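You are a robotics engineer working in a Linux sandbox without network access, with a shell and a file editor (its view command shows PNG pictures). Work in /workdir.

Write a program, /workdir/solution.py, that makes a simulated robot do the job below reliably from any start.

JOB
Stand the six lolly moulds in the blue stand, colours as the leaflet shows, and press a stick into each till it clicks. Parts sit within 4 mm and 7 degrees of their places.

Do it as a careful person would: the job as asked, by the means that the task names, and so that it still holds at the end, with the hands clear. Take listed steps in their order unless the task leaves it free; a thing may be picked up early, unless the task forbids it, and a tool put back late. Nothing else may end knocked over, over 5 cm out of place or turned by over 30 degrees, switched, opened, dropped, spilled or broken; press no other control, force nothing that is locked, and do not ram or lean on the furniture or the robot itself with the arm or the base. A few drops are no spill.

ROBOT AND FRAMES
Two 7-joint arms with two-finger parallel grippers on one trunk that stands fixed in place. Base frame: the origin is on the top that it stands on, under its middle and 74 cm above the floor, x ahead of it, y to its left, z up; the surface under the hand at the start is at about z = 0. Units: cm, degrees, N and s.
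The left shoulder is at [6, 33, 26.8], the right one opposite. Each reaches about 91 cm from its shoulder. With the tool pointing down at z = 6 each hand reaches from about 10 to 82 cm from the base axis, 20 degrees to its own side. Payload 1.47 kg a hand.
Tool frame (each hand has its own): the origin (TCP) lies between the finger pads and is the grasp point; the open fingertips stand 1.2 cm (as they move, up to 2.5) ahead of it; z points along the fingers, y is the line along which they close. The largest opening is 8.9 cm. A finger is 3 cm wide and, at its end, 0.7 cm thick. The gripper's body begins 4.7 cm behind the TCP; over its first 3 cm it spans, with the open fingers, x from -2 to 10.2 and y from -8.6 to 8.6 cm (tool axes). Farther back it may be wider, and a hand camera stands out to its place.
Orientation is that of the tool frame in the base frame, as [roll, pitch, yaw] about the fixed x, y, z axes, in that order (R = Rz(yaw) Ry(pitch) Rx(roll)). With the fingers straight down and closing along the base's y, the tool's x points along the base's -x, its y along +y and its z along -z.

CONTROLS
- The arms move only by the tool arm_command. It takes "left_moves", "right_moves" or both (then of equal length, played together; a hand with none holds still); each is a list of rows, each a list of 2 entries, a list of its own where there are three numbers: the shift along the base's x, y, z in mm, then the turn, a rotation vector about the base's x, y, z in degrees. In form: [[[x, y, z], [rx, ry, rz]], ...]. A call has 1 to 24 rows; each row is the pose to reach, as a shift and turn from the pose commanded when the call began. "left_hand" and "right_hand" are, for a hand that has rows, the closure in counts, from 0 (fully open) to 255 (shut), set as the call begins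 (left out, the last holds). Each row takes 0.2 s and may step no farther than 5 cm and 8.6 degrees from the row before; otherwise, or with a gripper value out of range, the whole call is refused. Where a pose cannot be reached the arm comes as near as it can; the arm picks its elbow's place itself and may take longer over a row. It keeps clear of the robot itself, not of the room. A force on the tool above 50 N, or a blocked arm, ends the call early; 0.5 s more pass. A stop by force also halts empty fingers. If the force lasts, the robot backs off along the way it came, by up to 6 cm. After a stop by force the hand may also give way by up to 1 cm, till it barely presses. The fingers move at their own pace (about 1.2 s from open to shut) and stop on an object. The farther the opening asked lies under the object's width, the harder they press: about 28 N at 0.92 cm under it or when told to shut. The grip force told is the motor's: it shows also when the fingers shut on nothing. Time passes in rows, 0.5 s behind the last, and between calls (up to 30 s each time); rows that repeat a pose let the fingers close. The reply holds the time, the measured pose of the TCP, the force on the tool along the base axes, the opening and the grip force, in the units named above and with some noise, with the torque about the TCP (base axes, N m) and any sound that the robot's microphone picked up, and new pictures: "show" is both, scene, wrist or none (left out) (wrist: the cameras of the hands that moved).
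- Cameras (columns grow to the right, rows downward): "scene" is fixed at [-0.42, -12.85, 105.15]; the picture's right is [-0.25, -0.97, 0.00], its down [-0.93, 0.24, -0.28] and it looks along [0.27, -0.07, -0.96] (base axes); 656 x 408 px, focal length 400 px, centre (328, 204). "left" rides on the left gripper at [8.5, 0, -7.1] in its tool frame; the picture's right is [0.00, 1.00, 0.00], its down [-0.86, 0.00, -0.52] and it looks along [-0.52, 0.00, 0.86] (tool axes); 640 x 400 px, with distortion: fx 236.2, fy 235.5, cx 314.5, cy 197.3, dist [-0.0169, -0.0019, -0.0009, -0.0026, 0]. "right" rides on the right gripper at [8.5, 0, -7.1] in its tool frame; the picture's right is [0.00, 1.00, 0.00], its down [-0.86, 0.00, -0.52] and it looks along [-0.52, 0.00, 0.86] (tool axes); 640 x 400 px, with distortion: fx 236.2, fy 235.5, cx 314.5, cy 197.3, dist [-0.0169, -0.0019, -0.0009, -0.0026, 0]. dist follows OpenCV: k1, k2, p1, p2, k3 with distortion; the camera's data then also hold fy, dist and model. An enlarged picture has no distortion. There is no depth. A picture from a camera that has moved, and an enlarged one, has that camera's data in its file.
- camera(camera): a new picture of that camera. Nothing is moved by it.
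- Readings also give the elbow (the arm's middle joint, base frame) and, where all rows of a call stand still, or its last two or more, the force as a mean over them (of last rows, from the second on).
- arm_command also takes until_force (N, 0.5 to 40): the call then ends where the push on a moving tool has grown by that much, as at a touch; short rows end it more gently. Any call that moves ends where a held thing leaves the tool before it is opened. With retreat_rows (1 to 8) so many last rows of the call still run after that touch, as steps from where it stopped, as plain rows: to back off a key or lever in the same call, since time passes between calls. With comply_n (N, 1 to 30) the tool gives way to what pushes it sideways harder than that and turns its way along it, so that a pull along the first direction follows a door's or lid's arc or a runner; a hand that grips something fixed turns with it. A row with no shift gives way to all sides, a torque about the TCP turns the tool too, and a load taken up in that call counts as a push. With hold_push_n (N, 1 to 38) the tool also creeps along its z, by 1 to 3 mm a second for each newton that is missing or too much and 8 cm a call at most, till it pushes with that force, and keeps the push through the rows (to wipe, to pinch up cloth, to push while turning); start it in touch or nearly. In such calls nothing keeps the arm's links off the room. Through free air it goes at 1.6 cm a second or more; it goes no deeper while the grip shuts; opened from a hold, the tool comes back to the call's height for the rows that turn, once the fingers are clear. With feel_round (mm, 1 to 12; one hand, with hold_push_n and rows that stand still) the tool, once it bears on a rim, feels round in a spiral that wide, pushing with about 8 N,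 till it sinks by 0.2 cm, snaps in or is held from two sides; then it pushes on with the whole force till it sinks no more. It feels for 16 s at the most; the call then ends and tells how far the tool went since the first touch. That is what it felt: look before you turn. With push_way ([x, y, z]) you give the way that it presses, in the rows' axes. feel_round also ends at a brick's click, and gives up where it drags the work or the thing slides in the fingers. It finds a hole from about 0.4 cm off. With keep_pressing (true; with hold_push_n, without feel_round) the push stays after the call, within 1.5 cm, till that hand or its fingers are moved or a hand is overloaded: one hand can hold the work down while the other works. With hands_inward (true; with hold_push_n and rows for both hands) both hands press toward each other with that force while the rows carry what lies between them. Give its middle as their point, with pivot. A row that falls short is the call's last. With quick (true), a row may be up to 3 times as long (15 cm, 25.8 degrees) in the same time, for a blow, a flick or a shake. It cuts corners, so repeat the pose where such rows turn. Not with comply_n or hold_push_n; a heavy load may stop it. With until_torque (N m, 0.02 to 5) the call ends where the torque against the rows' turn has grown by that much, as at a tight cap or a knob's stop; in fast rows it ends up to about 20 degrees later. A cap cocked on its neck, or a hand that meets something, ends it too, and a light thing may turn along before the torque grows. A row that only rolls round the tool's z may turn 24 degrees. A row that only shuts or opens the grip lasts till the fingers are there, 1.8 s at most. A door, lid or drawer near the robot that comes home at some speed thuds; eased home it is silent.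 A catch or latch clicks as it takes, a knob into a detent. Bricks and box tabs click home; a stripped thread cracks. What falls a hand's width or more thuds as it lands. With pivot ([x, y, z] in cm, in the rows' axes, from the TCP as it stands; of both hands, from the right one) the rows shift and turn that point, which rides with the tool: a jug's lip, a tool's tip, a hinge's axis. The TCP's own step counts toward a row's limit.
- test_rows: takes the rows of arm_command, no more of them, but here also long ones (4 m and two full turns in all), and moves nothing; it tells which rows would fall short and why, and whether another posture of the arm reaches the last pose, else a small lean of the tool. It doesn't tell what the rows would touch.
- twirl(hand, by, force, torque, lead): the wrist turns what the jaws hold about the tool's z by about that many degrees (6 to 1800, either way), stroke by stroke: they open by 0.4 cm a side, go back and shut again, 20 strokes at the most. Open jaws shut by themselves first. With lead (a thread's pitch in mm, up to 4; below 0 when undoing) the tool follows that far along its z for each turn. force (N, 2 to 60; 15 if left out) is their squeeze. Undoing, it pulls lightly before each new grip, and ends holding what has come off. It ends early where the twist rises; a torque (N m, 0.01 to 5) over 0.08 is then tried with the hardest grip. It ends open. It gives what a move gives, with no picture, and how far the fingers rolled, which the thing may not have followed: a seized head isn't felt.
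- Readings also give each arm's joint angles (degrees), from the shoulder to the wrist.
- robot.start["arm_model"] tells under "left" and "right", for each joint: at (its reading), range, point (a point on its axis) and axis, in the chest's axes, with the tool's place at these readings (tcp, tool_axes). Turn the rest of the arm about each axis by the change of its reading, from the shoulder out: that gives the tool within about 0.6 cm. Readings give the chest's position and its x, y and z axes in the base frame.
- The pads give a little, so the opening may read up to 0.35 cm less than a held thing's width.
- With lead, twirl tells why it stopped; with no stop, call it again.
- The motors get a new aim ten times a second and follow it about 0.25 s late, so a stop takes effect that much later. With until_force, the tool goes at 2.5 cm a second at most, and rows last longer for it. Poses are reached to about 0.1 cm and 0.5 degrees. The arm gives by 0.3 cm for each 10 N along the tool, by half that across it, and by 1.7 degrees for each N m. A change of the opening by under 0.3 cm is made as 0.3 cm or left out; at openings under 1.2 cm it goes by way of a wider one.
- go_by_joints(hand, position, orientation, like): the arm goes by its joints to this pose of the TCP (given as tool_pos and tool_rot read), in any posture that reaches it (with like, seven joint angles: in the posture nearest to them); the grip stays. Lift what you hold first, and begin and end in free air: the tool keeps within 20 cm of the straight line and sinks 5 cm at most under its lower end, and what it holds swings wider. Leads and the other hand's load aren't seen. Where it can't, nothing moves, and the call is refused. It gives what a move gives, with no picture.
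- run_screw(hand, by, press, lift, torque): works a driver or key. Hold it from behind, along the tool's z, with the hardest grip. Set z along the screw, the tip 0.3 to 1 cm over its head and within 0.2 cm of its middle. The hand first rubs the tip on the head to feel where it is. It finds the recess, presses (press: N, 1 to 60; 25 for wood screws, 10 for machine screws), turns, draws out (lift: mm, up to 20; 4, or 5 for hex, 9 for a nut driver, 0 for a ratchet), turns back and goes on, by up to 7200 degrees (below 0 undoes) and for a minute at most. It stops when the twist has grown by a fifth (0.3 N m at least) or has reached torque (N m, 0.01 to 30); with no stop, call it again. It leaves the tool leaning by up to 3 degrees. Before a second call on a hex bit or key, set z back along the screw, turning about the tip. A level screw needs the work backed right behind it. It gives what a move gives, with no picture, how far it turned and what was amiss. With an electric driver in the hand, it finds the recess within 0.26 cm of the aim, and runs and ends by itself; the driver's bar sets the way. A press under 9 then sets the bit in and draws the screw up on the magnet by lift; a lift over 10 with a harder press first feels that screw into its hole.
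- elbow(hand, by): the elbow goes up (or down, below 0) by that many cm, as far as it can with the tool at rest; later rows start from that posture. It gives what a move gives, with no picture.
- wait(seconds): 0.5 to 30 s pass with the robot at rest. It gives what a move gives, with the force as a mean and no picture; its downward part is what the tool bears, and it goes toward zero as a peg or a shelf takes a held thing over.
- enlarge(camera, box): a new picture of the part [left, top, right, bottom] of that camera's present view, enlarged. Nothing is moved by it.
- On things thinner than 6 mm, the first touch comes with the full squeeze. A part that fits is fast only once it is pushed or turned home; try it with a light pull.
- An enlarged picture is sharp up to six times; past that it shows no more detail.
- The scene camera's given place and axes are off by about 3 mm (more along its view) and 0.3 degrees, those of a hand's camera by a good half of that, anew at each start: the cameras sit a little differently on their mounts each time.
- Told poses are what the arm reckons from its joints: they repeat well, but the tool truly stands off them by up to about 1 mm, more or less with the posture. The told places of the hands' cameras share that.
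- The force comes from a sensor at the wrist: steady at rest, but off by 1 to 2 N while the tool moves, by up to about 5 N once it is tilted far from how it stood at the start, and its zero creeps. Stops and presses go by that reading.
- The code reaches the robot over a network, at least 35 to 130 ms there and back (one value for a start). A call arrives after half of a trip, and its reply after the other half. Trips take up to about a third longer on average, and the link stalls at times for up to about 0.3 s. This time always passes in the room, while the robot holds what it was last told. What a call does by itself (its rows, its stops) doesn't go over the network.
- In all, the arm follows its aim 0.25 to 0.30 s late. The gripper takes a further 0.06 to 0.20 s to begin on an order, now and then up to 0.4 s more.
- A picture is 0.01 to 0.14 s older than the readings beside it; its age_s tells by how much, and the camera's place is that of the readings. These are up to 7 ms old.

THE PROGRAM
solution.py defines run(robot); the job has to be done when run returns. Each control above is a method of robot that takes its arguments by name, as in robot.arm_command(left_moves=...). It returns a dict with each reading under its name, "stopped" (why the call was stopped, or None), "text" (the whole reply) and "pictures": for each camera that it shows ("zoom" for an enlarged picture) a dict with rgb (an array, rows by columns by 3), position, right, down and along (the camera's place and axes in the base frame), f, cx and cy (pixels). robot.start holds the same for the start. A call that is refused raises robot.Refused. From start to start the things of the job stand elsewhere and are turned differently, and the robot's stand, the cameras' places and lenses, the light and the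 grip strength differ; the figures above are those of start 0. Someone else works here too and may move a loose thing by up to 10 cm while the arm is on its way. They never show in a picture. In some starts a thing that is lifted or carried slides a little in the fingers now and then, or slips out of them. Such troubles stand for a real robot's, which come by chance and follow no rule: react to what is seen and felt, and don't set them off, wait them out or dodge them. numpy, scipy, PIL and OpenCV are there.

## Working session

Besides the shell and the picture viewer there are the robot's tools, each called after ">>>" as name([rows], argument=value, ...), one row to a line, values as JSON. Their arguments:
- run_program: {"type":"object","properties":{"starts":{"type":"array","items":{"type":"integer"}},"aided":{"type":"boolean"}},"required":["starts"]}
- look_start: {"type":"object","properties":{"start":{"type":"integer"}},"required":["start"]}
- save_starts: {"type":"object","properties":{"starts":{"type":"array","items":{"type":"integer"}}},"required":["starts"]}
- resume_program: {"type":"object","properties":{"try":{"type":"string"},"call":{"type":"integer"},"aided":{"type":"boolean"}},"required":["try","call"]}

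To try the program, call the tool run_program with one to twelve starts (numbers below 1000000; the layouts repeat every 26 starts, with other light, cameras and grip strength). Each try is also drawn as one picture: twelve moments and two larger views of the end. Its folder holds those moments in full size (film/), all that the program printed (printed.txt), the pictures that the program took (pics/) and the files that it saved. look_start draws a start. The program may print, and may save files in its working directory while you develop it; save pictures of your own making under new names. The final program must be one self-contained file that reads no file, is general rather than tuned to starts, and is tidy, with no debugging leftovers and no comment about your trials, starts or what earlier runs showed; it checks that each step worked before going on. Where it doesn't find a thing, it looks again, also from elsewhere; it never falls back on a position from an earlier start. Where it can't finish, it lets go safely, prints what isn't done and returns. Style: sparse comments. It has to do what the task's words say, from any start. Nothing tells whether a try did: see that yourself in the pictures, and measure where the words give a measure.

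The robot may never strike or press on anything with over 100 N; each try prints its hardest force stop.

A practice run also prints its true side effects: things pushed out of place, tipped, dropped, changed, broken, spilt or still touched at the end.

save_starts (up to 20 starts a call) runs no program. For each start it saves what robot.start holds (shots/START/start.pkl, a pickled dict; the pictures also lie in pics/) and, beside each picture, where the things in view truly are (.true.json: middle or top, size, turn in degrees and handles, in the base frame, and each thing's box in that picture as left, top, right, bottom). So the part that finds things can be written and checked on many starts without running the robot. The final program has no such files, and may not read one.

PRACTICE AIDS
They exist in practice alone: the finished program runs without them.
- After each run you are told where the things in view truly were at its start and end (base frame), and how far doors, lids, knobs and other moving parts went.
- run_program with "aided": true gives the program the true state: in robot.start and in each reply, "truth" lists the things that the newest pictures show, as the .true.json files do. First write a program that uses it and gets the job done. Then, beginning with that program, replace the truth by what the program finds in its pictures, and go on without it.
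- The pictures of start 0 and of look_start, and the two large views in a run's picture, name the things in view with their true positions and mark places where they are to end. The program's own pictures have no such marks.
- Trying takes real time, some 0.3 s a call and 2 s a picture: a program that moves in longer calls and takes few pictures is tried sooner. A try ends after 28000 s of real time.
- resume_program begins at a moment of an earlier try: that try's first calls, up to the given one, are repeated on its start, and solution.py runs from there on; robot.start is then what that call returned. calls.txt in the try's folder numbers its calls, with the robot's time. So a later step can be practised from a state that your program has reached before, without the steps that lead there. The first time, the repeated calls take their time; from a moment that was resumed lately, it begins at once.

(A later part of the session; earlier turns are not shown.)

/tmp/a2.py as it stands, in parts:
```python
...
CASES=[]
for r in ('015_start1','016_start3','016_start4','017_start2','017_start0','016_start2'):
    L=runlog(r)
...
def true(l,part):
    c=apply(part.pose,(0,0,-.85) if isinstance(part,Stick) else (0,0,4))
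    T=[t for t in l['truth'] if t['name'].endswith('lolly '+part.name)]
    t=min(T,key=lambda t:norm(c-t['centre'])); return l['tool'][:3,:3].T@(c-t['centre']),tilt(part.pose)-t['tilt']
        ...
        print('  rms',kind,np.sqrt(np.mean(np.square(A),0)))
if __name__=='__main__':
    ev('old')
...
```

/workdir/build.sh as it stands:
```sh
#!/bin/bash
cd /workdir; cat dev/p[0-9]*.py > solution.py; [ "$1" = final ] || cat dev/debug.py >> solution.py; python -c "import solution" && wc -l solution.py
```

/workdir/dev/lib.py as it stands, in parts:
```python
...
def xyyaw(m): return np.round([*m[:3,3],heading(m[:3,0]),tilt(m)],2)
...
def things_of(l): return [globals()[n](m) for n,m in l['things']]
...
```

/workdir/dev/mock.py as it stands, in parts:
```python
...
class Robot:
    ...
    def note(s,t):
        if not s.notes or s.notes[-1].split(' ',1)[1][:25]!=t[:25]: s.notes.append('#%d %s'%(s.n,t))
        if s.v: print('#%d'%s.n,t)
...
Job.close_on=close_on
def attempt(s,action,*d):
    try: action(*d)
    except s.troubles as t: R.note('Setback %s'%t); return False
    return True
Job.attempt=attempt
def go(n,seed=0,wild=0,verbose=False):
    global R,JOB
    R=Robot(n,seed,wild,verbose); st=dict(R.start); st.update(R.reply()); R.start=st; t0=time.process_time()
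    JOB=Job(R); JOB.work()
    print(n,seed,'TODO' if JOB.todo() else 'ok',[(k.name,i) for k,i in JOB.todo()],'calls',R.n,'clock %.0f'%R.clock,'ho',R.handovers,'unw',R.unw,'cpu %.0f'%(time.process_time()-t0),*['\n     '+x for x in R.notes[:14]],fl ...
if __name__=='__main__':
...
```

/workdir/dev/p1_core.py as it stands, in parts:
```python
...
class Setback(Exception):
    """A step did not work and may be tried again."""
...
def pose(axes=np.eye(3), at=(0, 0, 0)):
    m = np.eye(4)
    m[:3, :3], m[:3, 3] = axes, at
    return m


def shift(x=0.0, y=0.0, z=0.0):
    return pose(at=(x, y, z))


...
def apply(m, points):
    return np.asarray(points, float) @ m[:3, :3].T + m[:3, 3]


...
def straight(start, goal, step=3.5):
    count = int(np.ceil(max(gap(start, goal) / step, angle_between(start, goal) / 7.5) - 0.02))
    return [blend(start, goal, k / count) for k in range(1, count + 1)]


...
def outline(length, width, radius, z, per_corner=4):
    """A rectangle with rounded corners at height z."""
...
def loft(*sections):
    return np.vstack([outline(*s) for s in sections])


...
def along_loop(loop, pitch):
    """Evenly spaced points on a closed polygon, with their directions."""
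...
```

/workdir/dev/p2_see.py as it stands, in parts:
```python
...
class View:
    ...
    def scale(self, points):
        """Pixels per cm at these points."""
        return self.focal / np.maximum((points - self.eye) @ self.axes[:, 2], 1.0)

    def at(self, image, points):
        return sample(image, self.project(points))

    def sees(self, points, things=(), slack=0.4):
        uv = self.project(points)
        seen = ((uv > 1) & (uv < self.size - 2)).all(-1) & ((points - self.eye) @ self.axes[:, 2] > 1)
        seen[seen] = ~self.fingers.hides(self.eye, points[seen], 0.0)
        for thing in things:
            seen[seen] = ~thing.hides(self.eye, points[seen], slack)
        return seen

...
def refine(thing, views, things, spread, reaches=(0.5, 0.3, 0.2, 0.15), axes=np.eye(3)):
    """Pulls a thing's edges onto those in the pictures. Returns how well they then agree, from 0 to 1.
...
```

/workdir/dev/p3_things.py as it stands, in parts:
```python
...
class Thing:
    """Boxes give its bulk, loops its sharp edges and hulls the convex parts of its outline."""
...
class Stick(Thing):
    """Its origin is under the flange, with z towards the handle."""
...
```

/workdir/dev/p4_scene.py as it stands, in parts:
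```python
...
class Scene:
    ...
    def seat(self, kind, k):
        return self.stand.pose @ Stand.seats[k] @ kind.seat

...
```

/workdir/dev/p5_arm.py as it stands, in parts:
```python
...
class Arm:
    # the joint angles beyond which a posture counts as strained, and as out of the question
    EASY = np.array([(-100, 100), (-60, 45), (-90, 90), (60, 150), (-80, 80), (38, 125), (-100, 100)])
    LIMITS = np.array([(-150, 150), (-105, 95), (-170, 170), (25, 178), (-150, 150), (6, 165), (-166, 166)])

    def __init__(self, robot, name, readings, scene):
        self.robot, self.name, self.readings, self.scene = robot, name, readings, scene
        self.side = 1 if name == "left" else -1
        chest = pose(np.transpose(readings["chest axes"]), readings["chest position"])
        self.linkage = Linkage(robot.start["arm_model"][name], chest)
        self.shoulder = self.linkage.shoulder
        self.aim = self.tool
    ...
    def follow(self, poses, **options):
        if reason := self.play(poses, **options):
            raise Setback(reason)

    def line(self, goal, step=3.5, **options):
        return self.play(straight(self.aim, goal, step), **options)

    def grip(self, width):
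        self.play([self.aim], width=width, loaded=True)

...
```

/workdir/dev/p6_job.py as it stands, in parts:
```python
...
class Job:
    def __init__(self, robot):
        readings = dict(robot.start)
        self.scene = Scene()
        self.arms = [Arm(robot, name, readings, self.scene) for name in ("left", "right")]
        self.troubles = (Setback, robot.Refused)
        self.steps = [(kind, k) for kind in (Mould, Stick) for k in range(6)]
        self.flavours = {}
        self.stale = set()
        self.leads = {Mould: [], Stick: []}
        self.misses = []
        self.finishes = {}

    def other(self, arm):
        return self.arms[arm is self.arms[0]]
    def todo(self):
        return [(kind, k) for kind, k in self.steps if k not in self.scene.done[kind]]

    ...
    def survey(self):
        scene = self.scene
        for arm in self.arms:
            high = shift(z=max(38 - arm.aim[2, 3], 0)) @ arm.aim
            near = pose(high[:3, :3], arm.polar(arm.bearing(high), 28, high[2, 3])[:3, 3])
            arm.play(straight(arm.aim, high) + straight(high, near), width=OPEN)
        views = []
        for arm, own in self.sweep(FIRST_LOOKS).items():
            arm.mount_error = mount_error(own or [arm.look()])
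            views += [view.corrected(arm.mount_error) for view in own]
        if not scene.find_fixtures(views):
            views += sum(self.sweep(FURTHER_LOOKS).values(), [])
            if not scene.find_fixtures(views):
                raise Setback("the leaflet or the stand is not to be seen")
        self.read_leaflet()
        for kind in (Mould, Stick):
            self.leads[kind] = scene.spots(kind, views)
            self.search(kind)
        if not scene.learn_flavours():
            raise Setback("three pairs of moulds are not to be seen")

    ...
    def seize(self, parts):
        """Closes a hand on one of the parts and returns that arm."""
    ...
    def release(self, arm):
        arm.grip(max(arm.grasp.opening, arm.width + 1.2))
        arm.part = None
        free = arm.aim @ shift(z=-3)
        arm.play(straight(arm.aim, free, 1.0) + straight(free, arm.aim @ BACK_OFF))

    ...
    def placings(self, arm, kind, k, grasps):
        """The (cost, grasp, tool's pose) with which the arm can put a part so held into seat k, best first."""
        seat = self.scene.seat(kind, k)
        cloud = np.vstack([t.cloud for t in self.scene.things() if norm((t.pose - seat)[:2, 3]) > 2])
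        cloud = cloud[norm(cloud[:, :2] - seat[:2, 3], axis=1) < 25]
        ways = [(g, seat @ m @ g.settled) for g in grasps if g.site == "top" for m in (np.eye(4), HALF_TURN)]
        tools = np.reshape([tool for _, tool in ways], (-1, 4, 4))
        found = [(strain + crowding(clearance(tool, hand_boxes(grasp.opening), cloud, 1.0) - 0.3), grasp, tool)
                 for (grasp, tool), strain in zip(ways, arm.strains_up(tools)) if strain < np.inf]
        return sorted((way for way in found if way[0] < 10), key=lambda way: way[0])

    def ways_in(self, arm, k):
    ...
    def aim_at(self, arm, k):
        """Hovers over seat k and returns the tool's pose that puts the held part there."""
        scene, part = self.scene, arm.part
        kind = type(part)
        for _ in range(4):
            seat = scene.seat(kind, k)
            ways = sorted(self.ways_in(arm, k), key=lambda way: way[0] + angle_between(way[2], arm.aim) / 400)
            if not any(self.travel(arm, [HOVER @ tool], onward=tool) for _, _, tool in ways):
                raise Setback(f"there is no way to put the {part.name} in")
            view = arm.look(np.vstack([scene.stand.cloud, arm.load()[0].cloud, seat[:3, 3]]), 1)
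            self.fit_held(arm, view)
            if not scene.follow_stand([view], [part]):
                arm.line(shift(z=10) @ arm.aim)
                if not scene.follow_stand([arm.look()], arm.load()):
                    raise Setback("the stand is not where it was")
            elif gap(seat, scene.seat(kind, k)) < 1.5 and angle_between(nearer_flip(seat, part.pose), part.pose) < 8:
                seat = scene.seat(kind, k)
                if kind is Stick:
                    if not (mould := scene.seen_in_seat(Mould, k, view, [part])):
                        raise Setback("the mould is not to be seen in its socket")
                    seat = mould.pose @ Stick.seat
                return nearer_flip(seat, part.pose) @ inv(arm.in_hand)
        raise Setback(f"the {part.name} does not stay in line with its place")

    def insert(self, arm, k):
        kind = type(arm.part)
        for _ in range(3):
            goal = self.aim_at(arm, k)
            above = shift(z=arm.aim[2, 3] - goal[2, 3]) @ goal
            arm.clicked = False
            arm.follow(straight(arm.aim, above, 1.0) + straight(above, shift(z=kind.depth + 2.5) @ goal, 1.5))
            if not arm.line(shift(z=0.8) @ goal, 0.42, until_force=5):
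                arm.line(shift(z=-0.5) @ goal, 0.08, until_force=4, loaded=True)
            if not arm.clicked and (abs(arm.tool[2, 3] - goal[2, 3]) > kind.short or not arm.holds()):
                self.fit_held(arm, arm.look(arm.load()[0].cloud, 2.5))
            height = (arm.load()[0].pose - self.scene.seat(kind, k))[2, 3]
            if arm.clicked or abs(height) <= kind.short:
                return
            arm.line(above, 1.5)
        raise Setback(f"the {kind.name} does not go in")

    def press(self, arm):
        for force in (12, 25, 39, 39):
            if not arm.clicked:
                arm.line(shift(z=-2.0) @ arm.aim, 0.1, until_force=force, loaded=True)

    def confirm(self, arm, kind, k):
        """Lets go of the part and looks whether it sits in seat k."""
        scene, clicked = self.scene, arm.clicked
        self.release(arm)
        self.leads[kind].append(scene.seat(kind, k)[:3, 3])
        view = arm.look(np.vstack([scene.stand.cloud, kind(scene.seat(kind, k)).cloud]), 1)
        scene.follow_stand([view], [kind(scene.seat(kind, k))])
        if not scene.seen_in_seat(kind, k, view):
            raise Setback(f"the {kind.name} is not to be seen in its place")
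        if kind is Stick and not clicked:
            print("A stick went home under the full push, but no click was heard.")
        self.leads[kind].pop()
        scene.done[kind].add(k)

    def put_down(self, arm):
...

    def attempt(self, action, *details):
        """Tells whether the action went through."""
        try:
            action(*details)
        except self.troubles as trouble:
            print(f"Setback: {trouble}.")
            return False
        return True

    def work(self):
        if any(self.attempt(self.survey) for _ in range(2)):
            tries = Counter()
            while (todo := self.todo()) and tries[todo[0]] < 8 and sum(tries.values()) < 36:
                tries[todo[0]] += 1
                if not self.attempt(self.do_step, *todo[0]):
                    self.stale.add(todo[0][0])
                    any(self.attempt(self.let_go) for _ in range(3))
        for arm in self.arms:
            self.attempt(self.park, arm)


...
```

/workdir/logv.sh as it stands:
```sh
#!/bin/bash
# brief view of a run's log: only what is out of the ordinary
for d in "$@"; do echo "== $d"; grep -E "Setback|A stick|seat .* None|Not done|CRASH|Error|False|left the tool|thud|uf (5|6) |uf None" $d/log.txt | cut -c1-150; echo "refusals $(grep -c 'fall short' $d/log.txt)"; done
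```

```bash
cd /workdir && python3 - <<'E'
p='dev/p5_arm.py'; s=open(p).read()
s=s.replace("(-90, 90), (60, 150), (-80, 80)","(-90, 90), (75, 150), (-80, 80)").replace("(-170, 170), (25, 178)","(-170, 170), (47, 178)")
open(p,'w').write(s)
p='dev/p6_job.py'; s=open(p).read()
def rep(a,b):
    global s
    assert s.count(a)==1,a
    s=s.replace(a,b)
rep("""            arm.clicked = False
            arm.follow(straight(arm.aim, above""","""            arm.follow(straight(arm.aim, above""")
rep("""        for force in (12, 25, 39, 39):
            if not arm.clicked:
                arm.line(shift(z=-2.0) @ arm.aim, 0.1, until_force=force, loaded=True)
""","""        \"\"\"Pushes ever harder till the stick clicks. Between the pushes it is let go, to settle in the opening.\"\"\"
        poised = arm.aim
        for n, force in enumerate((13, 24, 32, 39)):
            if n and not arm.clicked:
                arm.grip(arm.grasp.opening)
                arm.line(shift(z=min(arm.aim[2, 3] - poised[2, 3], 0)) @ poised)
                arm.grip(0)
            if not arm.clicked:
                arm.line(shift(z=-2.0) @ arm.aim, 0.1, until_force=force, loaded=True)
        self.release(arm)
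        if not arm.clicked:
            raise Setback("the stick did not click")
""")
rep("""        \"\"\"Lets go of the part and looks whether it sits in seat k.\"\"\"
        scene, clicked = self.scene, arm.clicked
        self.release(arm)
        self.leads[kind].append(scene.seat(kind, k)[:3, 3])
""","""        scene = self.scene
""")
rep("""        if kind is Stick and not clicked:
            print("A stick went home under the full push, but no click was heard.")
        self.leads[kind].pop()
        scene.done[kind].add(k)
""","""        scene.done[kind].add(k)
""")
rep("""        if kind is Stick:
            self.press(arm)
        self.confirm(arm, kind, k)
""","""        self.leads[kind].append(scene.seat(kind, k)[:3, 3])
        if kind is Stick:
            self.press(arm)
        else:
            self.release(arm)
        self.confirm(arm, kind, k)
        self.leads[kind].pop()
""")
rep("""        self.finishes = {}

""","""        self.snags = Counter()
        self.finishes = {}

""")
rep("""        return sorted((way for way in found if way[0] < 10), key=lambda way: way[0])
""","""        found = [(cost + 2 * self.snags[arm, kind, k], grasp, tool) for cost, grasp, tool in found if cost < 10]
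        return sorted(found, key=lambda way: way[0])
""")
rep("""                raise Setback(f"there is no way to put the {part.name} in")
""","""                self.snags[arm, kind, k] += 1
                raise Setback(f"there is no way to put the {part.name} in")
""")
rep("""        if any(self.attempt(self.survey) for _ in range(2)):
            tries = Counter()
            while (todo := self.todo()) and tries[todo[0]] < 8 and sum(tries.values()) < 36:
                tries[todo[0]] += 1
                if not self.attempt(self.do_step, *todo[0]):
                    self.stale.add(todo[0][0])
                    any(self.attempt(self.let_go) for _ in range(3))
        for arm in self.arms:
            self.attempt(self.park, arm)
""","""        if self.attempt(self.survey, times=2):
            spare = 24
            for kind, k in self.steps:
                for _ in range(8 if kind is Mould or k in self.scene.done[Mould] else 0):
                    if not self.attempt(self.do_step, kind, k):
                        self.stale.add(kind)
                        self.attempt(self.let_go, times=3)
                    if k in self.scene.done[kind] or (spare := spare - 1) < 0:
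                        break
        for arm in self.arms:
            self.attempt(self.park, arm, times=2)
""")
rep("""    def attempt(self, action, *details):
        \"\"\"Tells whether the action went through.\"\"\"
        try:
            action(*details)
        except self.troubles as trouble:
            print(f"Setback: {trouble}.")
            return False
        return True
""","""    def attempt(self, action, *details, times=1):
        \"\"\"Tells whether the action went through.\"\"\"
        for _ in range(times):
            try:
                action(*details)
                return True
            except self.troubles as trouble:
                print(f"Setback: {trouble}.")
        return False
""")
open(p,'w').write(s)
p='dev/mock.py'; s=open(p).read()
rep("""def attempt(s,action,*d):
    try: action(*d)
    except s.troubles as t: R.note('Setback %s'%t); return False
    return True
""","""def attempt(s,action,*d,times=1):
    for _ in range(times):
        try: action(*d); return True
        except s.troubles as t: R.note('Setback %s'%t)
    return False
""")
open(p,'w').write(s)
E
./build.sh; (timeout 500 python3 dev/mock.py "[13,25,10,0,14,8]" 0 > /tmp/m0.txt 2>&1 ; timeout 250 python3 dev/mock.py "[0,13,2]" 1 >> /tmp/m0.txt 2>&1) & (timeout 550 python3 dev/mock.py "[14,8,17,1,21,5]" 1 > /tmp/m1.txt 2>&1); wait; cat /tmp/m0.txt /tmp/m1.txt
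```

```text
1727 solution.py
13 0 ok [] calls 294 clock 501 ho 2 unw 9 cpu 18
25 0 ok [] calls 384 clock 691 ho 8 unw 11 cpu 28 
     #355 hit StickTray by right -0.5
10 0 ok [] calls 323 clock 569 ho 3 unw 13 cpu 18
0 0 ok [] calls 354 clock 638 ho 5 unw 16 cpu 23
14 0 ok [] calls 327 clock 578 ho 4 unw 6 cpu 21
8 0 ok [] calls 354 clock 641 ho 5 unw 12 cpu 23
0 1 ok [] calls 467 clock 813 ho 6 unw 23 cpu 29 
     #174 stick lands [ 23.38 -11.92] 
     #175 Setback the stick has left the hand
13 1 ok [] calls 408 clock 670 ho 4 unw 15 cpu 22 
     #223 stick lands [ 34.05 -55.99] 
     #224 Setback the stick has left the hand 
     #329 stick lands [ 50.04 -33.36] 
     #330 Setback the stick has left the hand
2 1 ok [] calls 681 clock 1100 ho 8 unw 22 cpu 41 
     #205 stick lands [ 46.35 -57.96] 
     #206 Setback the stick has left the hand 
     #285 stick lands [25.23  1.91] 
     #286 Setback the stick has left the hand 
     #349 Setback there is no way to put the stick in 
     #352 hit Hand by right -0.3 
     #353 hit Hand by right -0.4 
     #354 put down stick 
     #354 stick lands [26.85  4.25] 
     #354 hit Hand by right -0.3 
     #355 hit Hand by right -0.6 
     #355 hit Hand by right -0.4 
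     #428 stick lands [23.7  -4.74] 
     #429 Setback the stick has left the hand
14 1 ok [] calls 402 clock 694 ho 4 unw 17 cpu 25 
     #296 stick lands [19.33 -5.49] 
     #297 Setback the stick has left the hand
Traceback (most recent call last):
  File "/workdir/dev/mock.py", line 165, in <module>
    for n in eval(sys.argv[1]): go(n,int(sys.argv[2]),int(sys.argv[2])>0,len(sys.argv)>3)
                                ~~^^^^^^^^^^^^^^^^^^^^^^^^^^^^^^^^^^^^^^^^^^^^^^^^^^^^^^^
  File "/workdir/dev/mock.py", line 162, in go
    JOB=Job(R); JOB.work()
                ~~~~~~~~^^
  File "/workdir/dev/p6_job.py", line 532, in work
    if not self.attempt(self.do_step, kind, k):
           ~~~~~~~~~~~~^^^^^^^^^^^^^^^^^^^^^^^
  File "/workdir/dev/mock.py", line 155, in attempt
    try: action(*d); return True
         ~~~~~~^^^^
  File "/workdir/dev/p6_job.py", line 488, in do_step
    arm = self.seize(parts)
  File "/workdir/dev/p6_job.py", line 266, in seize
    arm.follow(path, width=grasp.opening)
    ~~~~~~~~~~^^^^^^^^^^^^^^^^^^^^^^^^^^^
  File "/workdir/dev/p5_arm.py", line 203, in follow
    if reason := self.play(poses, **options):
                 ~~~~~~~~~^^^^^^^^^^^^^^^^^^
  File "/workdir/dev/p5_arm.py", line 190, in play
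    reply = self.robot.arm_command(**self.moves(part), **options)
  File "/workdir/dev/mock.py", line 110, in arm_command
    return s.reply()
           ~~~~~~~^^
  File "/workdir/dev/mock.py", line 33, in reply
    if s.n>1500: raise RuntimeError('too many')
                 ^^^^^^^^^^^^^^^^^^^^^^^^^^^^^^
RuntimeError: too many
```

```bash
cd /workdir && python3 - <<'E'
p='dev/mock.py'; s=open(p).read()
s=s.replace("    JOB=Job(R); JOB.work()\n","    JOB=Job(R)\n    try: JOB.work()\n    except RuntimeError: print('TOO MANY')\n").replace("'cpu %.0f'%(time.process_time()-t0),","'cpu %.0f'%(time.process_time()-t0),'stand',xyyaw(R.stand.pose)[[0,1,3]].round(),")
open(p,'w').write(s)
E
nohup sh -c 'python3 dev/mock.py "[8,17,1,21,5,3,4,6,7,9,10]" 1 > /tmp/m1.txt 2>&1; python3 dev/mock.py "[11,12,16,18,19,22,23,25]" 1 >> /tmp/m1.txt 2>&1' >/dev/null 2>&1 &
```

```text
(no output)
```

>>> run_program(starts=[0,14,13], aided=true)

```text
start 0: the program ran to its end; ended at 649 s after 339 calls; force stops 0; side effects: none; picture: runs/018_start0/film.png
truly, at the start (base frame, cm): lolly stand middle [27.8, -29.0, 1.8], turned -90.0 degrees; carrot lolly mould middle [32.2, -3.3, 4.5], turned -91.0 degrees; mango lolly mould middle [32.0, -10.8, 4.5], turned -91.0 degrees; berry lolly mould middle [32.3, 4.2, 4.5], turned -91.0 degrees; carrot lolly mould middle [11.7, 3.8, 4.0], turned 87.0 degrees; mango lolly mould middle [10.2, -5.4, 4.0], turned -54.0 degrees; berry lolly mould middle [21.0, 6.2, 4.5], turned -42.0 degrees; lolly stick middle [29.5, -47.9, 2.6], turned -100.0 degrees; lolly stick middle [25.9, -54.6, 2.6], turned 168.0 degrees; lolly stick middle [28.0, -64.9, 6.0], turned -102.0 degrees; lolly stick middle [11.1, -51.1,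 2.1], turned -93.0 degrees; lolly stick middle [19.7, -55.6, 6.0], turned -102.0 degrees; lolly stick middle [18.2, -62.9, 6.0], turned -102.0 degrees; white mould tray middle [27.2, -3.2, 0.7], turned -91.0 degrees; smoothie lollies leaflet middle [50.3, -26.3, 13.3], turned -90.0 degrees; white stick tray middle [24.6, -56.6, 3.1], turned -102.0 degrees
truly, at the end (base frame, cm): lolly stand middle [27.9, -28.9, 1.8], turned -90.0 degrees; carrot lolly mould middle [31.4, -21.6, 4.8], turned -90.0 degrees; mango lolly mould middle [24.3, -29.0, 4.8], turned -90.0 degrees; berry lolly mould middle [24.3, -36.2, 4.8], turned -90.0 degrees; carrot lolly mould middle [24.3, -21.7, 4.8], turned 90.0 degrees; mango lolly mould middle [31.4, -28.9, 4.8], turned -90.0 degrees; berry lolly mould middle [31.6, -36.1, 4.8], turned -90.0 degrees; lolly stick middle [24.3, -21.7, 7.9], turned 90.0 degrees; lolly stick middle [24.3, -29.0, 7.9], turned 90.0 degrees; lolly stick middle [31.4, -21.6, 7.9], turned -89.0 degrees; lolly stick middle [24.3, -36.2, 7.9], turned -90.0 degrees; lolly stick middle [31.6, -36.1, 7.9], turned -89.0 degrees; lolly stick middle [31.4, -28.9, 7.9], turned -89.0 degrees; white stick tray middle [24.6, -56.6, 3.1], turned -102.0 degrees
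cpu 39 pics 55

start 14: the program ran to its end; ended at 666 s after 338 calls; force stops 0; side effects: none; picture: runs/018_start14/film.png
truly, at the start (base frame, cm): lolly stand middle [25.1, -28.9, 1.8], turned -85.0 degrees; carrot lolly mould middle [31.2, -2.2, 4.5], turned -93.0 degrees; mango lolly mould middle [31.4, -8.2, 4.5], turned -20.0 degrees; berry lolly mould middle [33.1, 3.1, 4.5], turned 173.0 degrees; carrot lolly mould middle [20.7, -9.1, 4.5], turned -93.0 degrees; mango lolly mould middle [24.4, 5.1, 4.5], turned 138.0 degrees; lolly stick middle [13.0, -48.1, 2.1], turned -105.0 degrees; lolly stick middle [31.1, -49.1, 6.0], turned 83.0 degrees; lolly stick middle [34.6, -61.9, 2.6], turned 172.0 degrees; lolly stick middle [21.0, -49.7, 6.0], turned -87.0 degrees; lolly stick middle [21.3, -57.2, 6.0], turned -87.0 degrees; lolly stick middle [21.7, -64.7, 6.0], turned -87.0 degrees; smoothie lollies leaflet middle [50.8, -25.2, 13.3], turned -87.0 degrees; white stick tray middle [26.3, -56.9, 3.1], turned -87.0 degrees; white mould tray middle [26.2, -1.9, 0.7], turned -93.0 degrees
truly, at the end (base frame, cm): lolly stand middle [25.1, -28.9, 1.8], turned -86.0 degrees; carrot lolly mould middle [20.9, -22.0, 4.8], turned -86.0 degrees; mango lolly mould middle [28.8, -28.7, 4.8], turned -86.0 degrees; berry lolly mould middle [29.3, -35.8, 4.8], turned 94.0 degrees; carrot lolly mould middle [28.2, -21.5, 4.8], turned -86.0 degrees; mango lolly mould middle [21.6, -29.2, 4.8], turned 94.0 degrees; berry lolly mould middle [22.0, -36.4, 4.8], turned 94.0 degrees; lolly stick middle [22.0, -36.4, 7.9], turned -85.0 degrees; lolly stick middle [28.8, -28.7, 7.9], turned 95.0 degrees; lolly stick middle [21.6,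 -29.2, 7.9], turned -86.0 degrees; lolly stick middle [20.9, -22.0, 7.9], turned 94.0 degrees; lolly stick middle [29.3, -35.8, 7.9], turned -85.0 degrees; lolly stick middle [28.2, -21.5, 7.9], turned -87.0 degrees; white stick tray middle [26.3, -56.9, 3.1], turned -87.0 degrees
cpu 39 pics 54

start 13: the program ran to its end; ended at 579 s after 316 calls; force stops 0; side effects: none; picture: runs/018_start13/film.png
truly, at the start (base frame, cm): lolly stand middle [30.9, -1.5, 1.8], turned -9.0 degrees; carrot lolly mould middle [40.8, 28.5, 4.5], turned -90.0 degrees; mango lolly mould middle [40.8, 21.0, 4.5], turned -90.0 degrees; berry lolly mould middle [42.6, 35.3, 4.5], turned 110.0 degrees; carrot lolly mould middle [30.2, 29.9, 4.5], turned 163.0 degrees; mango lolly mould middle [20.4, 28.2, 4.0], turned -103.0 degrees; berry lolly mould middle [27.7, 35.8, 4.5], turned 172.0 degrees; lolly stick middle [38.7, -19.5, 6.0], turned -86.0 degrees; lolly stick middle [40.8, -30.9, 2.6], turned -118.0 degrees; lolly stick middle [35.7, -35.6, 2.6], turned 167.0 degrees; lolly stick middle [28.8, -20.2, 6.0], turned -86.0 degrees; lolly stick middle [27.5, -27.3, 6.0], turned -118.0 degrees; lolly stick middle [29.8, -35.2, 6.0], turned -86.0 degrees; white stick tray middle [34.3, -27.4, 3.1], turned -86.0 degrees; white mould tray middle [35.8, 28.5, 0.7], turned -90.0 degrees; smoothie lollies leaflet middle [61.8, 6.9, 13.3], turned -88.0 degrees
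truly, at the end (base frame, cm): lolly stand middle [30.8, -1.5, 1.8], turned -9.0 degrees; carrot lolly mould middle [24.3, 3.1, 4.8], turned -9.0 degrees; mango lolly mould middle [31.4, 2.1, 4.8], turned -9.0 degrees; berry lolly mould middle [38.5, 0.9, 4.8], turned 171.0 degrees; carrot lolly mould middle [23.1, -4.1, 4.8], turned 171.0 degrees; mango lolly mould middle [30.3, -5.1, 4.8], turned 171.0 degrees; berry lolly mould middle [37.5, -6.3, 4.8], turned 171.0 degrees; lolly stick middle [31.4, 2.1, 7.9], turned -10.0 degrees; lolly stick middle [37.5, -6.2, 8.0], turned 171.0 degrees; lolly stick middle [30.3, -5.1, 8.0], turned 170.0 degrees; lolly stick middle [24.3, 3.1, 7.9], turned -9.0 degrees; lolly stick middle [23.1, -4.1, 7.9], turned 171.0 degrees; lolly stick middle [38.5, 0.9, 7.9], turned -9.0 degrees; white mould tray middle [35.8, 28.5, 0.7], turned -90.0 degrees
Setback: the mould no longer lies as it did.
cpu 38 pics 56
```

```bash
cd /workdir; ./logv.sh runs/018_start*; grep -B3 -A3 Setback runs/018_start13/log.txt | cut -c1-200; grep -c snap runs/018_start*/log.txt; cat /tmp/m1.txt
```

```text
== runs/018_start0
refusals 0
== runs/018_start13
#114 follow mould False (20.84 27.82 0.35 y43 t0.0) err [ 0.44 -0.38  0.35] t0.0 sup 13.6 left 5.4 Mo0.34 Mo0.14
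Setback: the mould no longer lies as it did.
refusals 0
== runs/018_start14
refusals 0
#111 seat mould 1 [ 0.01 -0.03  0.01] err [ 0.07  0.02 -0.01] t0.2 Mo0.54
#111 ======== done mould 1 True clock 199.3
#114 follow mould False (20.84 27.82 0.35 y43 t0.0) err [ 0.44 -0.38  0.35] t0.0 sup 13.6 left 5.4 Mo0.34 Mo0.14
Setback: the mould no longer lies as it did.
#123 found mould [ 8.84 54.49 15.82 47.84] 
     (42.54 35.33 0.42 y110 t0.3) s16.7 q0.48 -19.433956 
     (20.37 28.12 0.05 y77 t0.2) s15.8 q0.42 78.54372 
runs/018_start0/log.txt:6
runs/018_start13/log.txt:4
runs/018_start14/log.txt:6
TOO MANY
8 1 TODO [('stick', 4), ('stick', 5)] calls 1501 clock 2572 ho 46 unw 39 cpu 128 stand [ 22. -31. -93.] 
     #188 stick lands [ 30.49 -17.52] 
     #189 Setback the stick has left the hand 
     #434 Setback there is no way to put the stick in 
     #439 put down stick 
     #439 stick lands [24.52 21.82] 
     #561 put down stick 
     #561 stick lands [26.57 18.39] 
     #635 Setback there is no way to put the stick in 
     #640 put down stick 
     #640 stick lands [26.38 21.27] 
     #771 put down stick 
     #771 stick lands [26.51 23.13] 
     #830 stick lands [ 26.42 -11.88] 
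     #831 Setback the stick has left the hand
17 1 TODO [('stick', 3)] calls 1159 clock 2036 ho 30 unw 43 cpu 86 stand [ 27. -27. -29.] 
     #260 Setback there is no way to put the stick in 
     #265 put down stick 
     #265 stick lands [14.59 11.84] 
     #341 Setback there is no way to put the stick in 
     #347 put down stick 
     #347 stick lands [13.85 11.47] 
     #420 Setback there is no way to put the stick in 
     #425 put down stick 
     #425 stick lands [15.32 11.65] 
     #548 stick lands [18.73 -4.39] 
     #549 Setback the stick has left the hand 
     #708 Setback there is no way to put the stick in 
     #713 put down stick 
     #713 stick lands [13.52 12.93]
1 1 ok [] calls 504 clock 890 ho 8 unw 16 cpu 35 stand [  29.  -29. -164.] 
     #278 stick lands [ 15.2  -45.65] 
     #279 Setback the stick has left the hand 
     #337 Setback there is no way to hand the stick over 
     #344 put down stick 
     #344 stick lands [32.59 20.4 ] 
     #391 stick lands [35.   -1.84] 
     #392 Setback the stick has left the hand
21 1 ok [] calls 444 clock 740 ho 4 unw 6 cpu 25 stand [ 41. -15. -88.] 
     #266 stick lands [24.38 33.27] 
     #267 Setback the stick has left the hand 
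     #394 short right [  21.41  -40.85    7.12 -106.98  160.77] [-35. -47. -18. 181.   5.  53.  57.] 
     #396 Setback the fingers met something on their way to the stick
5 1 ok [] calls 479 clock 815 ho 8 unw 17 cpu 31 stand [ 30. -27. -90.] 
     #235 stick lands [ 40.04 -16.17] 
     #236 Setback the stick has left the hand
3 1 ok [] calls 540 clock 924 ho 8 unw 14 cpu 34 stand [ 34. -33.  -1.] 
     #160 stick lands [ 20.81 -67.21] 
     #161 Setback the stick has left the hand 
     #203 stick lands [ 46.95 -17.58] 
     #204 Setback the stick has left the hand 
     #308 stick lands [43.46 -1.1 ] 
     #309 Setback the stick has left the hand
4 1 TODO [('stick', 5)] calls 1033 clock 1780 ho 36 unw 26 cpu 91 stand [ 24. -26. -83.] 
     #320 Setback there is no way to put the stick in 
     #322 stick lands [34.61  0.33] 
     #323 Setback the stick has left the hand 
     #359 stick lands [29.18 -5.15] 
     #360 Setback the stick has left the hand 
     #442 stick lands [ 39.28 -31.15] 
     #443 Setback the stick has left the hand 
     #493 Setback there is no way to put the stick in 
     #498 put down stick 
     #498 stick lands [ 37.39 -17.74] 
     #602 put down stick 
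     #602 stick lands [ 37.83 -18.62] 
     #656 Setback there is no way to put the stick in 
     #661 put down stick
6 1 ok [] calls 466 clock 823 ho 8 unw 17 cpu 28 stand [ 42. -28. -85.] 
     #368 stick lands [ 29.58 -26.61] 
     #369 Setback the stick has left the hand
7 1 ok [] calls 568 clock 979 ho 9 unw 20 cpu 38 stand [ 27. -27. -98.] 
     #306 stick lands [ 45.64 -28.73] 
     #307 Setback the stick has left the hand 
     #390 stick lands [38.25 14.39] 
     #391 Setback the stick has left the hand 
     #459 stick lands [33.68 25.95] 
     #460 Setback the stick has left the hand
9 1 ok [] calls 439 clock 777 ho 6 unw 15 cpu 34 stand [ 35. -30. -93.] 
     #289 stick lands [ 34.42 -57.16] 
     #290 Setback the stick has left the hand 
     #314 stick lands [ 21.39 -40.33] 
     #315 Setback the stick has left the hand 
     #338 Setback there is no way to hand the stick over 
     #341 put down stick 
     #341 stick lands [ 22.16 -39.72]
10 1 ok [] calls 409 clock 697 ho 5 unw 11 cpu 23 stand [ 39. -28. -88.] 
     #223 stick lands [ 32.84 -71.  ] 
     #224 Setback the stick has left the hand
11 1 TODO [('stick', 5)] calls 500 clock 812 ho 5 unw 9 cpu 30 stand [  38.  -26. -174.] 
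     #185 stick lands [ 43.34 -41.87] 
     #186 Setback the stick has left the hand 
     #357 stick lands [ 31.57 -35.43] 
     #358 Setback the stick has left the hand 
     #413 Setback there is no way to take a stick
12 1 ok [] calls 649 clock 1099 ho 11 unw 21 cpu 41 stand [ 29. -27. -11.] 
     #267 Setback there is no way to put the stick in 
     #272 put down stick 
     #272 stick lands [13.61 13.77] 
     #405 stick lands [ 42.   -33.75] 
     #406 Setback the stick has left the hand 
     #495 stick lands [ 31.49 -39.36] 
     #496 Setback the stick has left the hand
16 1 ok [] calls 354 clock 629 ho 6 unw 8 cpu 24 stand [ 38. -32. -13.]
18 1 ok [] calls 347 clock 618 ho 4 unw 11 cpu 20 stand [  31.  -30. -106.]
19 1 ok [] calls 514 clock 898 ho 7 unw 16 cpu 31 stand [ 31. -28. -69.] 
     #225 stick lands [33.27  7.59] 
     #226 Setback the stick has left the hand 
     #280 stick lands [21.81 -8.21] 
     #281 Setback the stick has left the hand
22 1 ok [] calls 449 clock 800 ho 10 unw 18 cpu 32 stand [ 38. -29. -90.] 
     #380 stick lands [35.53 17.24] 
     #381 Setback the stick has left the hand
```

View /workdir/runs/018_start13/film.png

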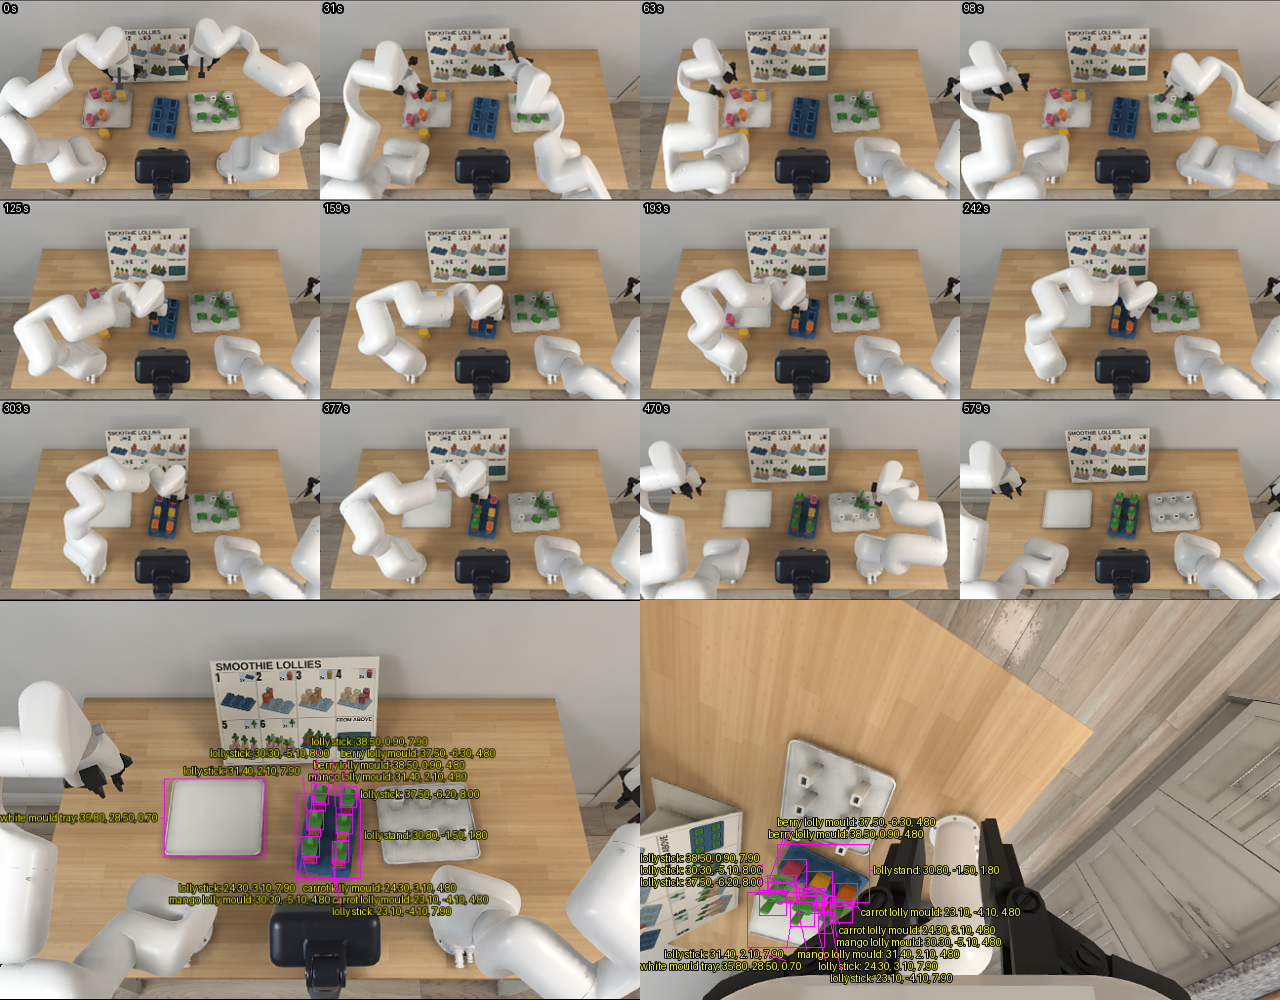

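```bash
cd /workdir && grep -E "heard|done stick|uf (13|24|32|39)|seat stick" runs/018_start13/log.txt | cut -c1-170; echo; grep -h heard runs/01[5-8]*/log.txt | grep -o "heard[^]]*" | sort | uniq -c
```

```text
   #186 left uf 13 row 8 :  ['heard: snap'] [24.28, 3.12, 11.88] [-0.7, 0.2, 0.4] w 1.2
#189 seat stick 0 [ 0.06 -0.03 -0.02] err [-0.01 -0.01  0.08] t0.2 St0.43
#189 ======== done stick 0 True clock 338.3
   #203 left uf 13 row 9 :  [] [31.77, 1.83, 12.43] [-0.4, -0.3, 1.1] w 1.2
   #207 left uf 24 row 14 :  ['heard: snap'] [31.65, 2.0, 12.3] [-0.3, 0.3, 1.4] w 1.2
#210 seat stick 1 [-0.    0.03 -0.01] err [-0.   -0.    0.08] t0.1 St0.55
#210 ======== done stick 1 True clock 376.5
   #228 right uf 13 row 9 :  ['heard: snap'] [38.52, 0.9, 11.94] [0.5, -0.3, 1.0] w 1.2
#231 seat stick 2 [ 0.01 -0.03 -0.02] err [-0.11  0.02  0.05] t0.2 St0.60
#231 ======== done stick 2 True clock 415.7
   #249 left uf 13 row 8 :  ['heard: snap'] [23.14, -4.1, 11.83] [-0.4, 0.5, 1.4] w 1.2
#252 seat stick 3 [-0.06 -0.05 -0.02] err [0.02 0.02 0.06] t0.1 St0.57
#252 ======== done stick 3 True clock 457.4
#283 seat stick 4 [ 0.02  0.01 -0.01] err [-0.   -0.02  0.  ] t0.1 St0.55
#283 ======== done stick 4 True clock 516.6
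#313 seat stick 5 [ 0.04 -0.01 -0.02] err [-0.04  0.01  0.01] t0.1 St0.59
#313 ======== done stick 5 True clock 572.7

      1 heard.
     42 heard: snap'
      3 heard: thud'
```

```bash
cd /workdir && python3 - <<'E'
p='dev/p6_job.py'; s=open(p).read()
a="""        arm = self.seize(parts)
        arm.clicked = False
"""
assert a in s
s=s.replace(a,"""        for arm in self.arms:
            arm.clicked = False
        arm = self.seize(parts)
""")
open(p,'w').write(s)
E
sed -i "s/'017_start0','016_start2'/'016_start2','018_start0','018_start13','018_start14'/" /tmp/a2.py
cat > /tmp/a4.py <<'E'
exec(open('/tmp/a2.py').read().split("if __name__")[0])
CASES=[c for c in CASES if any(a[2]=='Stick' for a in c[1]['arms'])]
def ev(name):
    res={}
    for r,l,v in CASES:
        t,w,p,ih=[a for a in l['arms'] if a[2]][0]; p=globals()[p](t@ih)
        q=refine(p,[v],things_of(l),(0.6,0.12,0.6,1.5,12,2),(0.6,0.35,0.2,0.1,0.07),l['tool'][:3,:3])
        e,dt=true(l,p); res.setdefault((r,l['hand']),[]).append([*e,dt,q])
    A=np.vstack(list(res.values()))
    print(name,len(A),'mean',A.mean(0),'std',A.std(0),'max',np.abs(A).max(0)[:4]); print('    x:',' '.join('%.2f'%np.mean(x,0)[0] for x in res.values()))
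ev('now')
FLOOR=0
def edge_profiles(thing, view, things, steps):
    points, ways = map(np.concatenate, zip(*thing.edges(view)))
    seen = view.sees(points, [t for t in things if t is not thing or thing.loops])
    points, ways = points[seen], ways[seen]
    normals = np.cross(ways, points - view.eye)
    normals /= np.maximum(norm(normals, axis=1, keepdims=True), 1e-9)
    pixel = np.maximum(1 / view.scale(points)[:, None], steps[1] - steps[0])
    def across(image, half):
        return [view.at(image, points[:, None] + normals[:, None] * (steps + d)[..., None]) for d in (-half, half)]
    inner, outer = across(view.rgb, 0.8 * pixel)
    slope = norm(inner - outer, axis=-1)
    peaks = slope * np.pad(slope[:, 1:-1] >= np.maximum(slope[:, :-2], slope[:, 2:]), ((0, 0), (1, 1)))
    peaks /= norm(inner + outer, axis=-1) / 2 + 60
    inner, outer = across(view.maps[thing.outlined], 2 * pixel)
    f=np.clip(inner - outer, FLOOR if steps[-1]<.45 else 0, 1)
    if TOP: f[apply(inv(thing.pose),points)[:,2]>4.19]=1
    peaks *= f
    return points, normals, peaks / (peaks + 0.1)
TOP=0
for FLOOR in (.25,.5): ev('floor %s'%FLOOR)
FLOOR=0; TOP=1; ev('top uncoloured')
def edges(self,view):
    E=Thing.edges(self,view)
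    if apply(inv(self.pose),view.eye)[2]>6:
        p,w=along_loop(apply(self.pose,outline(LEN,1.15,.3,4.2)),PITCH); k=np.abs(w@self.pose[:3,1])>.9
        E.append((p[k],w[k]))
    return E
Stick.edges=edges
for LEN,PITCH in ((1.8,.3),(1.8,.12),(1.9,.12),(1.7,.12)):
    Stick.hulls[0]=loft((1.6, 1.2, 0.3, 0.4), (2.2, 1.2, 0.3, 3.4), (LEN, 1.15, 0.3, 4.2)); ev('loop %s %s'%(LEN,PITCH))
E
python3 /tmp/a4.py; grep -A3 "held left top" runs/018_start13/log.txt | grep -A3 " St" | sed -n 5,10p | cut -c1-140
```

```text
now 46 mean [-0.09  0.    0.14 -0.3   0.58] std [0.07 0.04 0.12 0.69 0.06] max [0.29 0.09 0.4  2.46]
    x: -0.06 -0.06 -0.02 -0.13 -0.19 -0.12 -0.17 -0.11 -0.05 -0.09 -0.08 -0.09
floor 0.25 46 mean [-0.09  0.    0.13 -0.37  0.58] std [0.07 0.04 0.11 0.7  0.06] max [0.28 0.09 0.4  1.76]
    x: -0.05 -0.04 -0.01 -0.13 -0.17 -0.11 -0.17 -0.10 -0.05 -0.09 -0.08 -0.10
floor 0.5 46 mean [-0.09  0.    0.13 -0.23  0.59] std [0.07 0.04 0.12 0.71 0.05] max [0.26 0.09 0.38 2.27]
    x: -0.04 -0.05 -0.01 -0.13 -0.20 -0.11 -0.17 -0.10 -0.04 -0.08 -0.09 -0.09
top uncoloured 46 mean [-0.09  0.    0.13 -0.35  0.59] std [0.07 0.04 0.11 0.77 0.05] max [0.29 0.09 0.37 3.55]
    x: -0.05 -0.05 -0.02 -0.12 -0.20 -0.09 -0.17 -0.10 -0.05 -0.08 -0.12 -0.08
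loop 1.8 0.3 46 mean [-0.08  0.    0.11 -0.3   0.59] std [0.06 0.04 0.11 0.57 0.06] max [0.3  0.09 0.39 1.36]
    x: -0.04 -0.04 -0.02 -0.11 -0.15 -0.11 -0.16 -0.09 -0.02 -0.07 -0.09 -0.07
loop 1.8 0.12 46 mean [-0.07  0.    0.07 -0.16  0.6 ] std [0.04 0.04 0.07 0.47 0.06] max [0.17 0.09 0.19 1.2 ]
    x: -0.04 -0.04 -0.01 -0.11 -0.11 -0.11 -0.09 -0.09 -0.02 -0.05 -0.08 -0.07
loop 1.9 0.12 46 mean [-0.06  0.    0.14 -0.87  0.6 ] std [0.05 0.04 0.08 0.82 0.06] max [0.17 0.09 0.25 1.96]
    x: -0.04 -0.03 0.00 -0.10 -0.10 -0.09 -0.07 -0.09 -0.01 -0.05 -0.11 -0.06
loop 1.7 0.12 46 mean [-0.08  0.    0.03  0.81  0.58] std [0.05 0.04 0.09 0.68 0.05] max [0.29 0.08 0.21 2.12]
    x: -0.05 -0.05 -0.02 -0.12 -0.12 -0.11 -0.14 -0.09 -0.03 -0.08 -0.09 -0.09
--
#89 stand True (30.82 -1.50 0.00 y-8 t0.0) St0.58
#89 aim 3 (23.27 -4.04 8.15 y-9 t179.5) 
   #92 left uf 4 row 13 :  [] [23.31, -4.06, 8.07] [0.2, -0.1, 0.1] w 3.04
--
--
```

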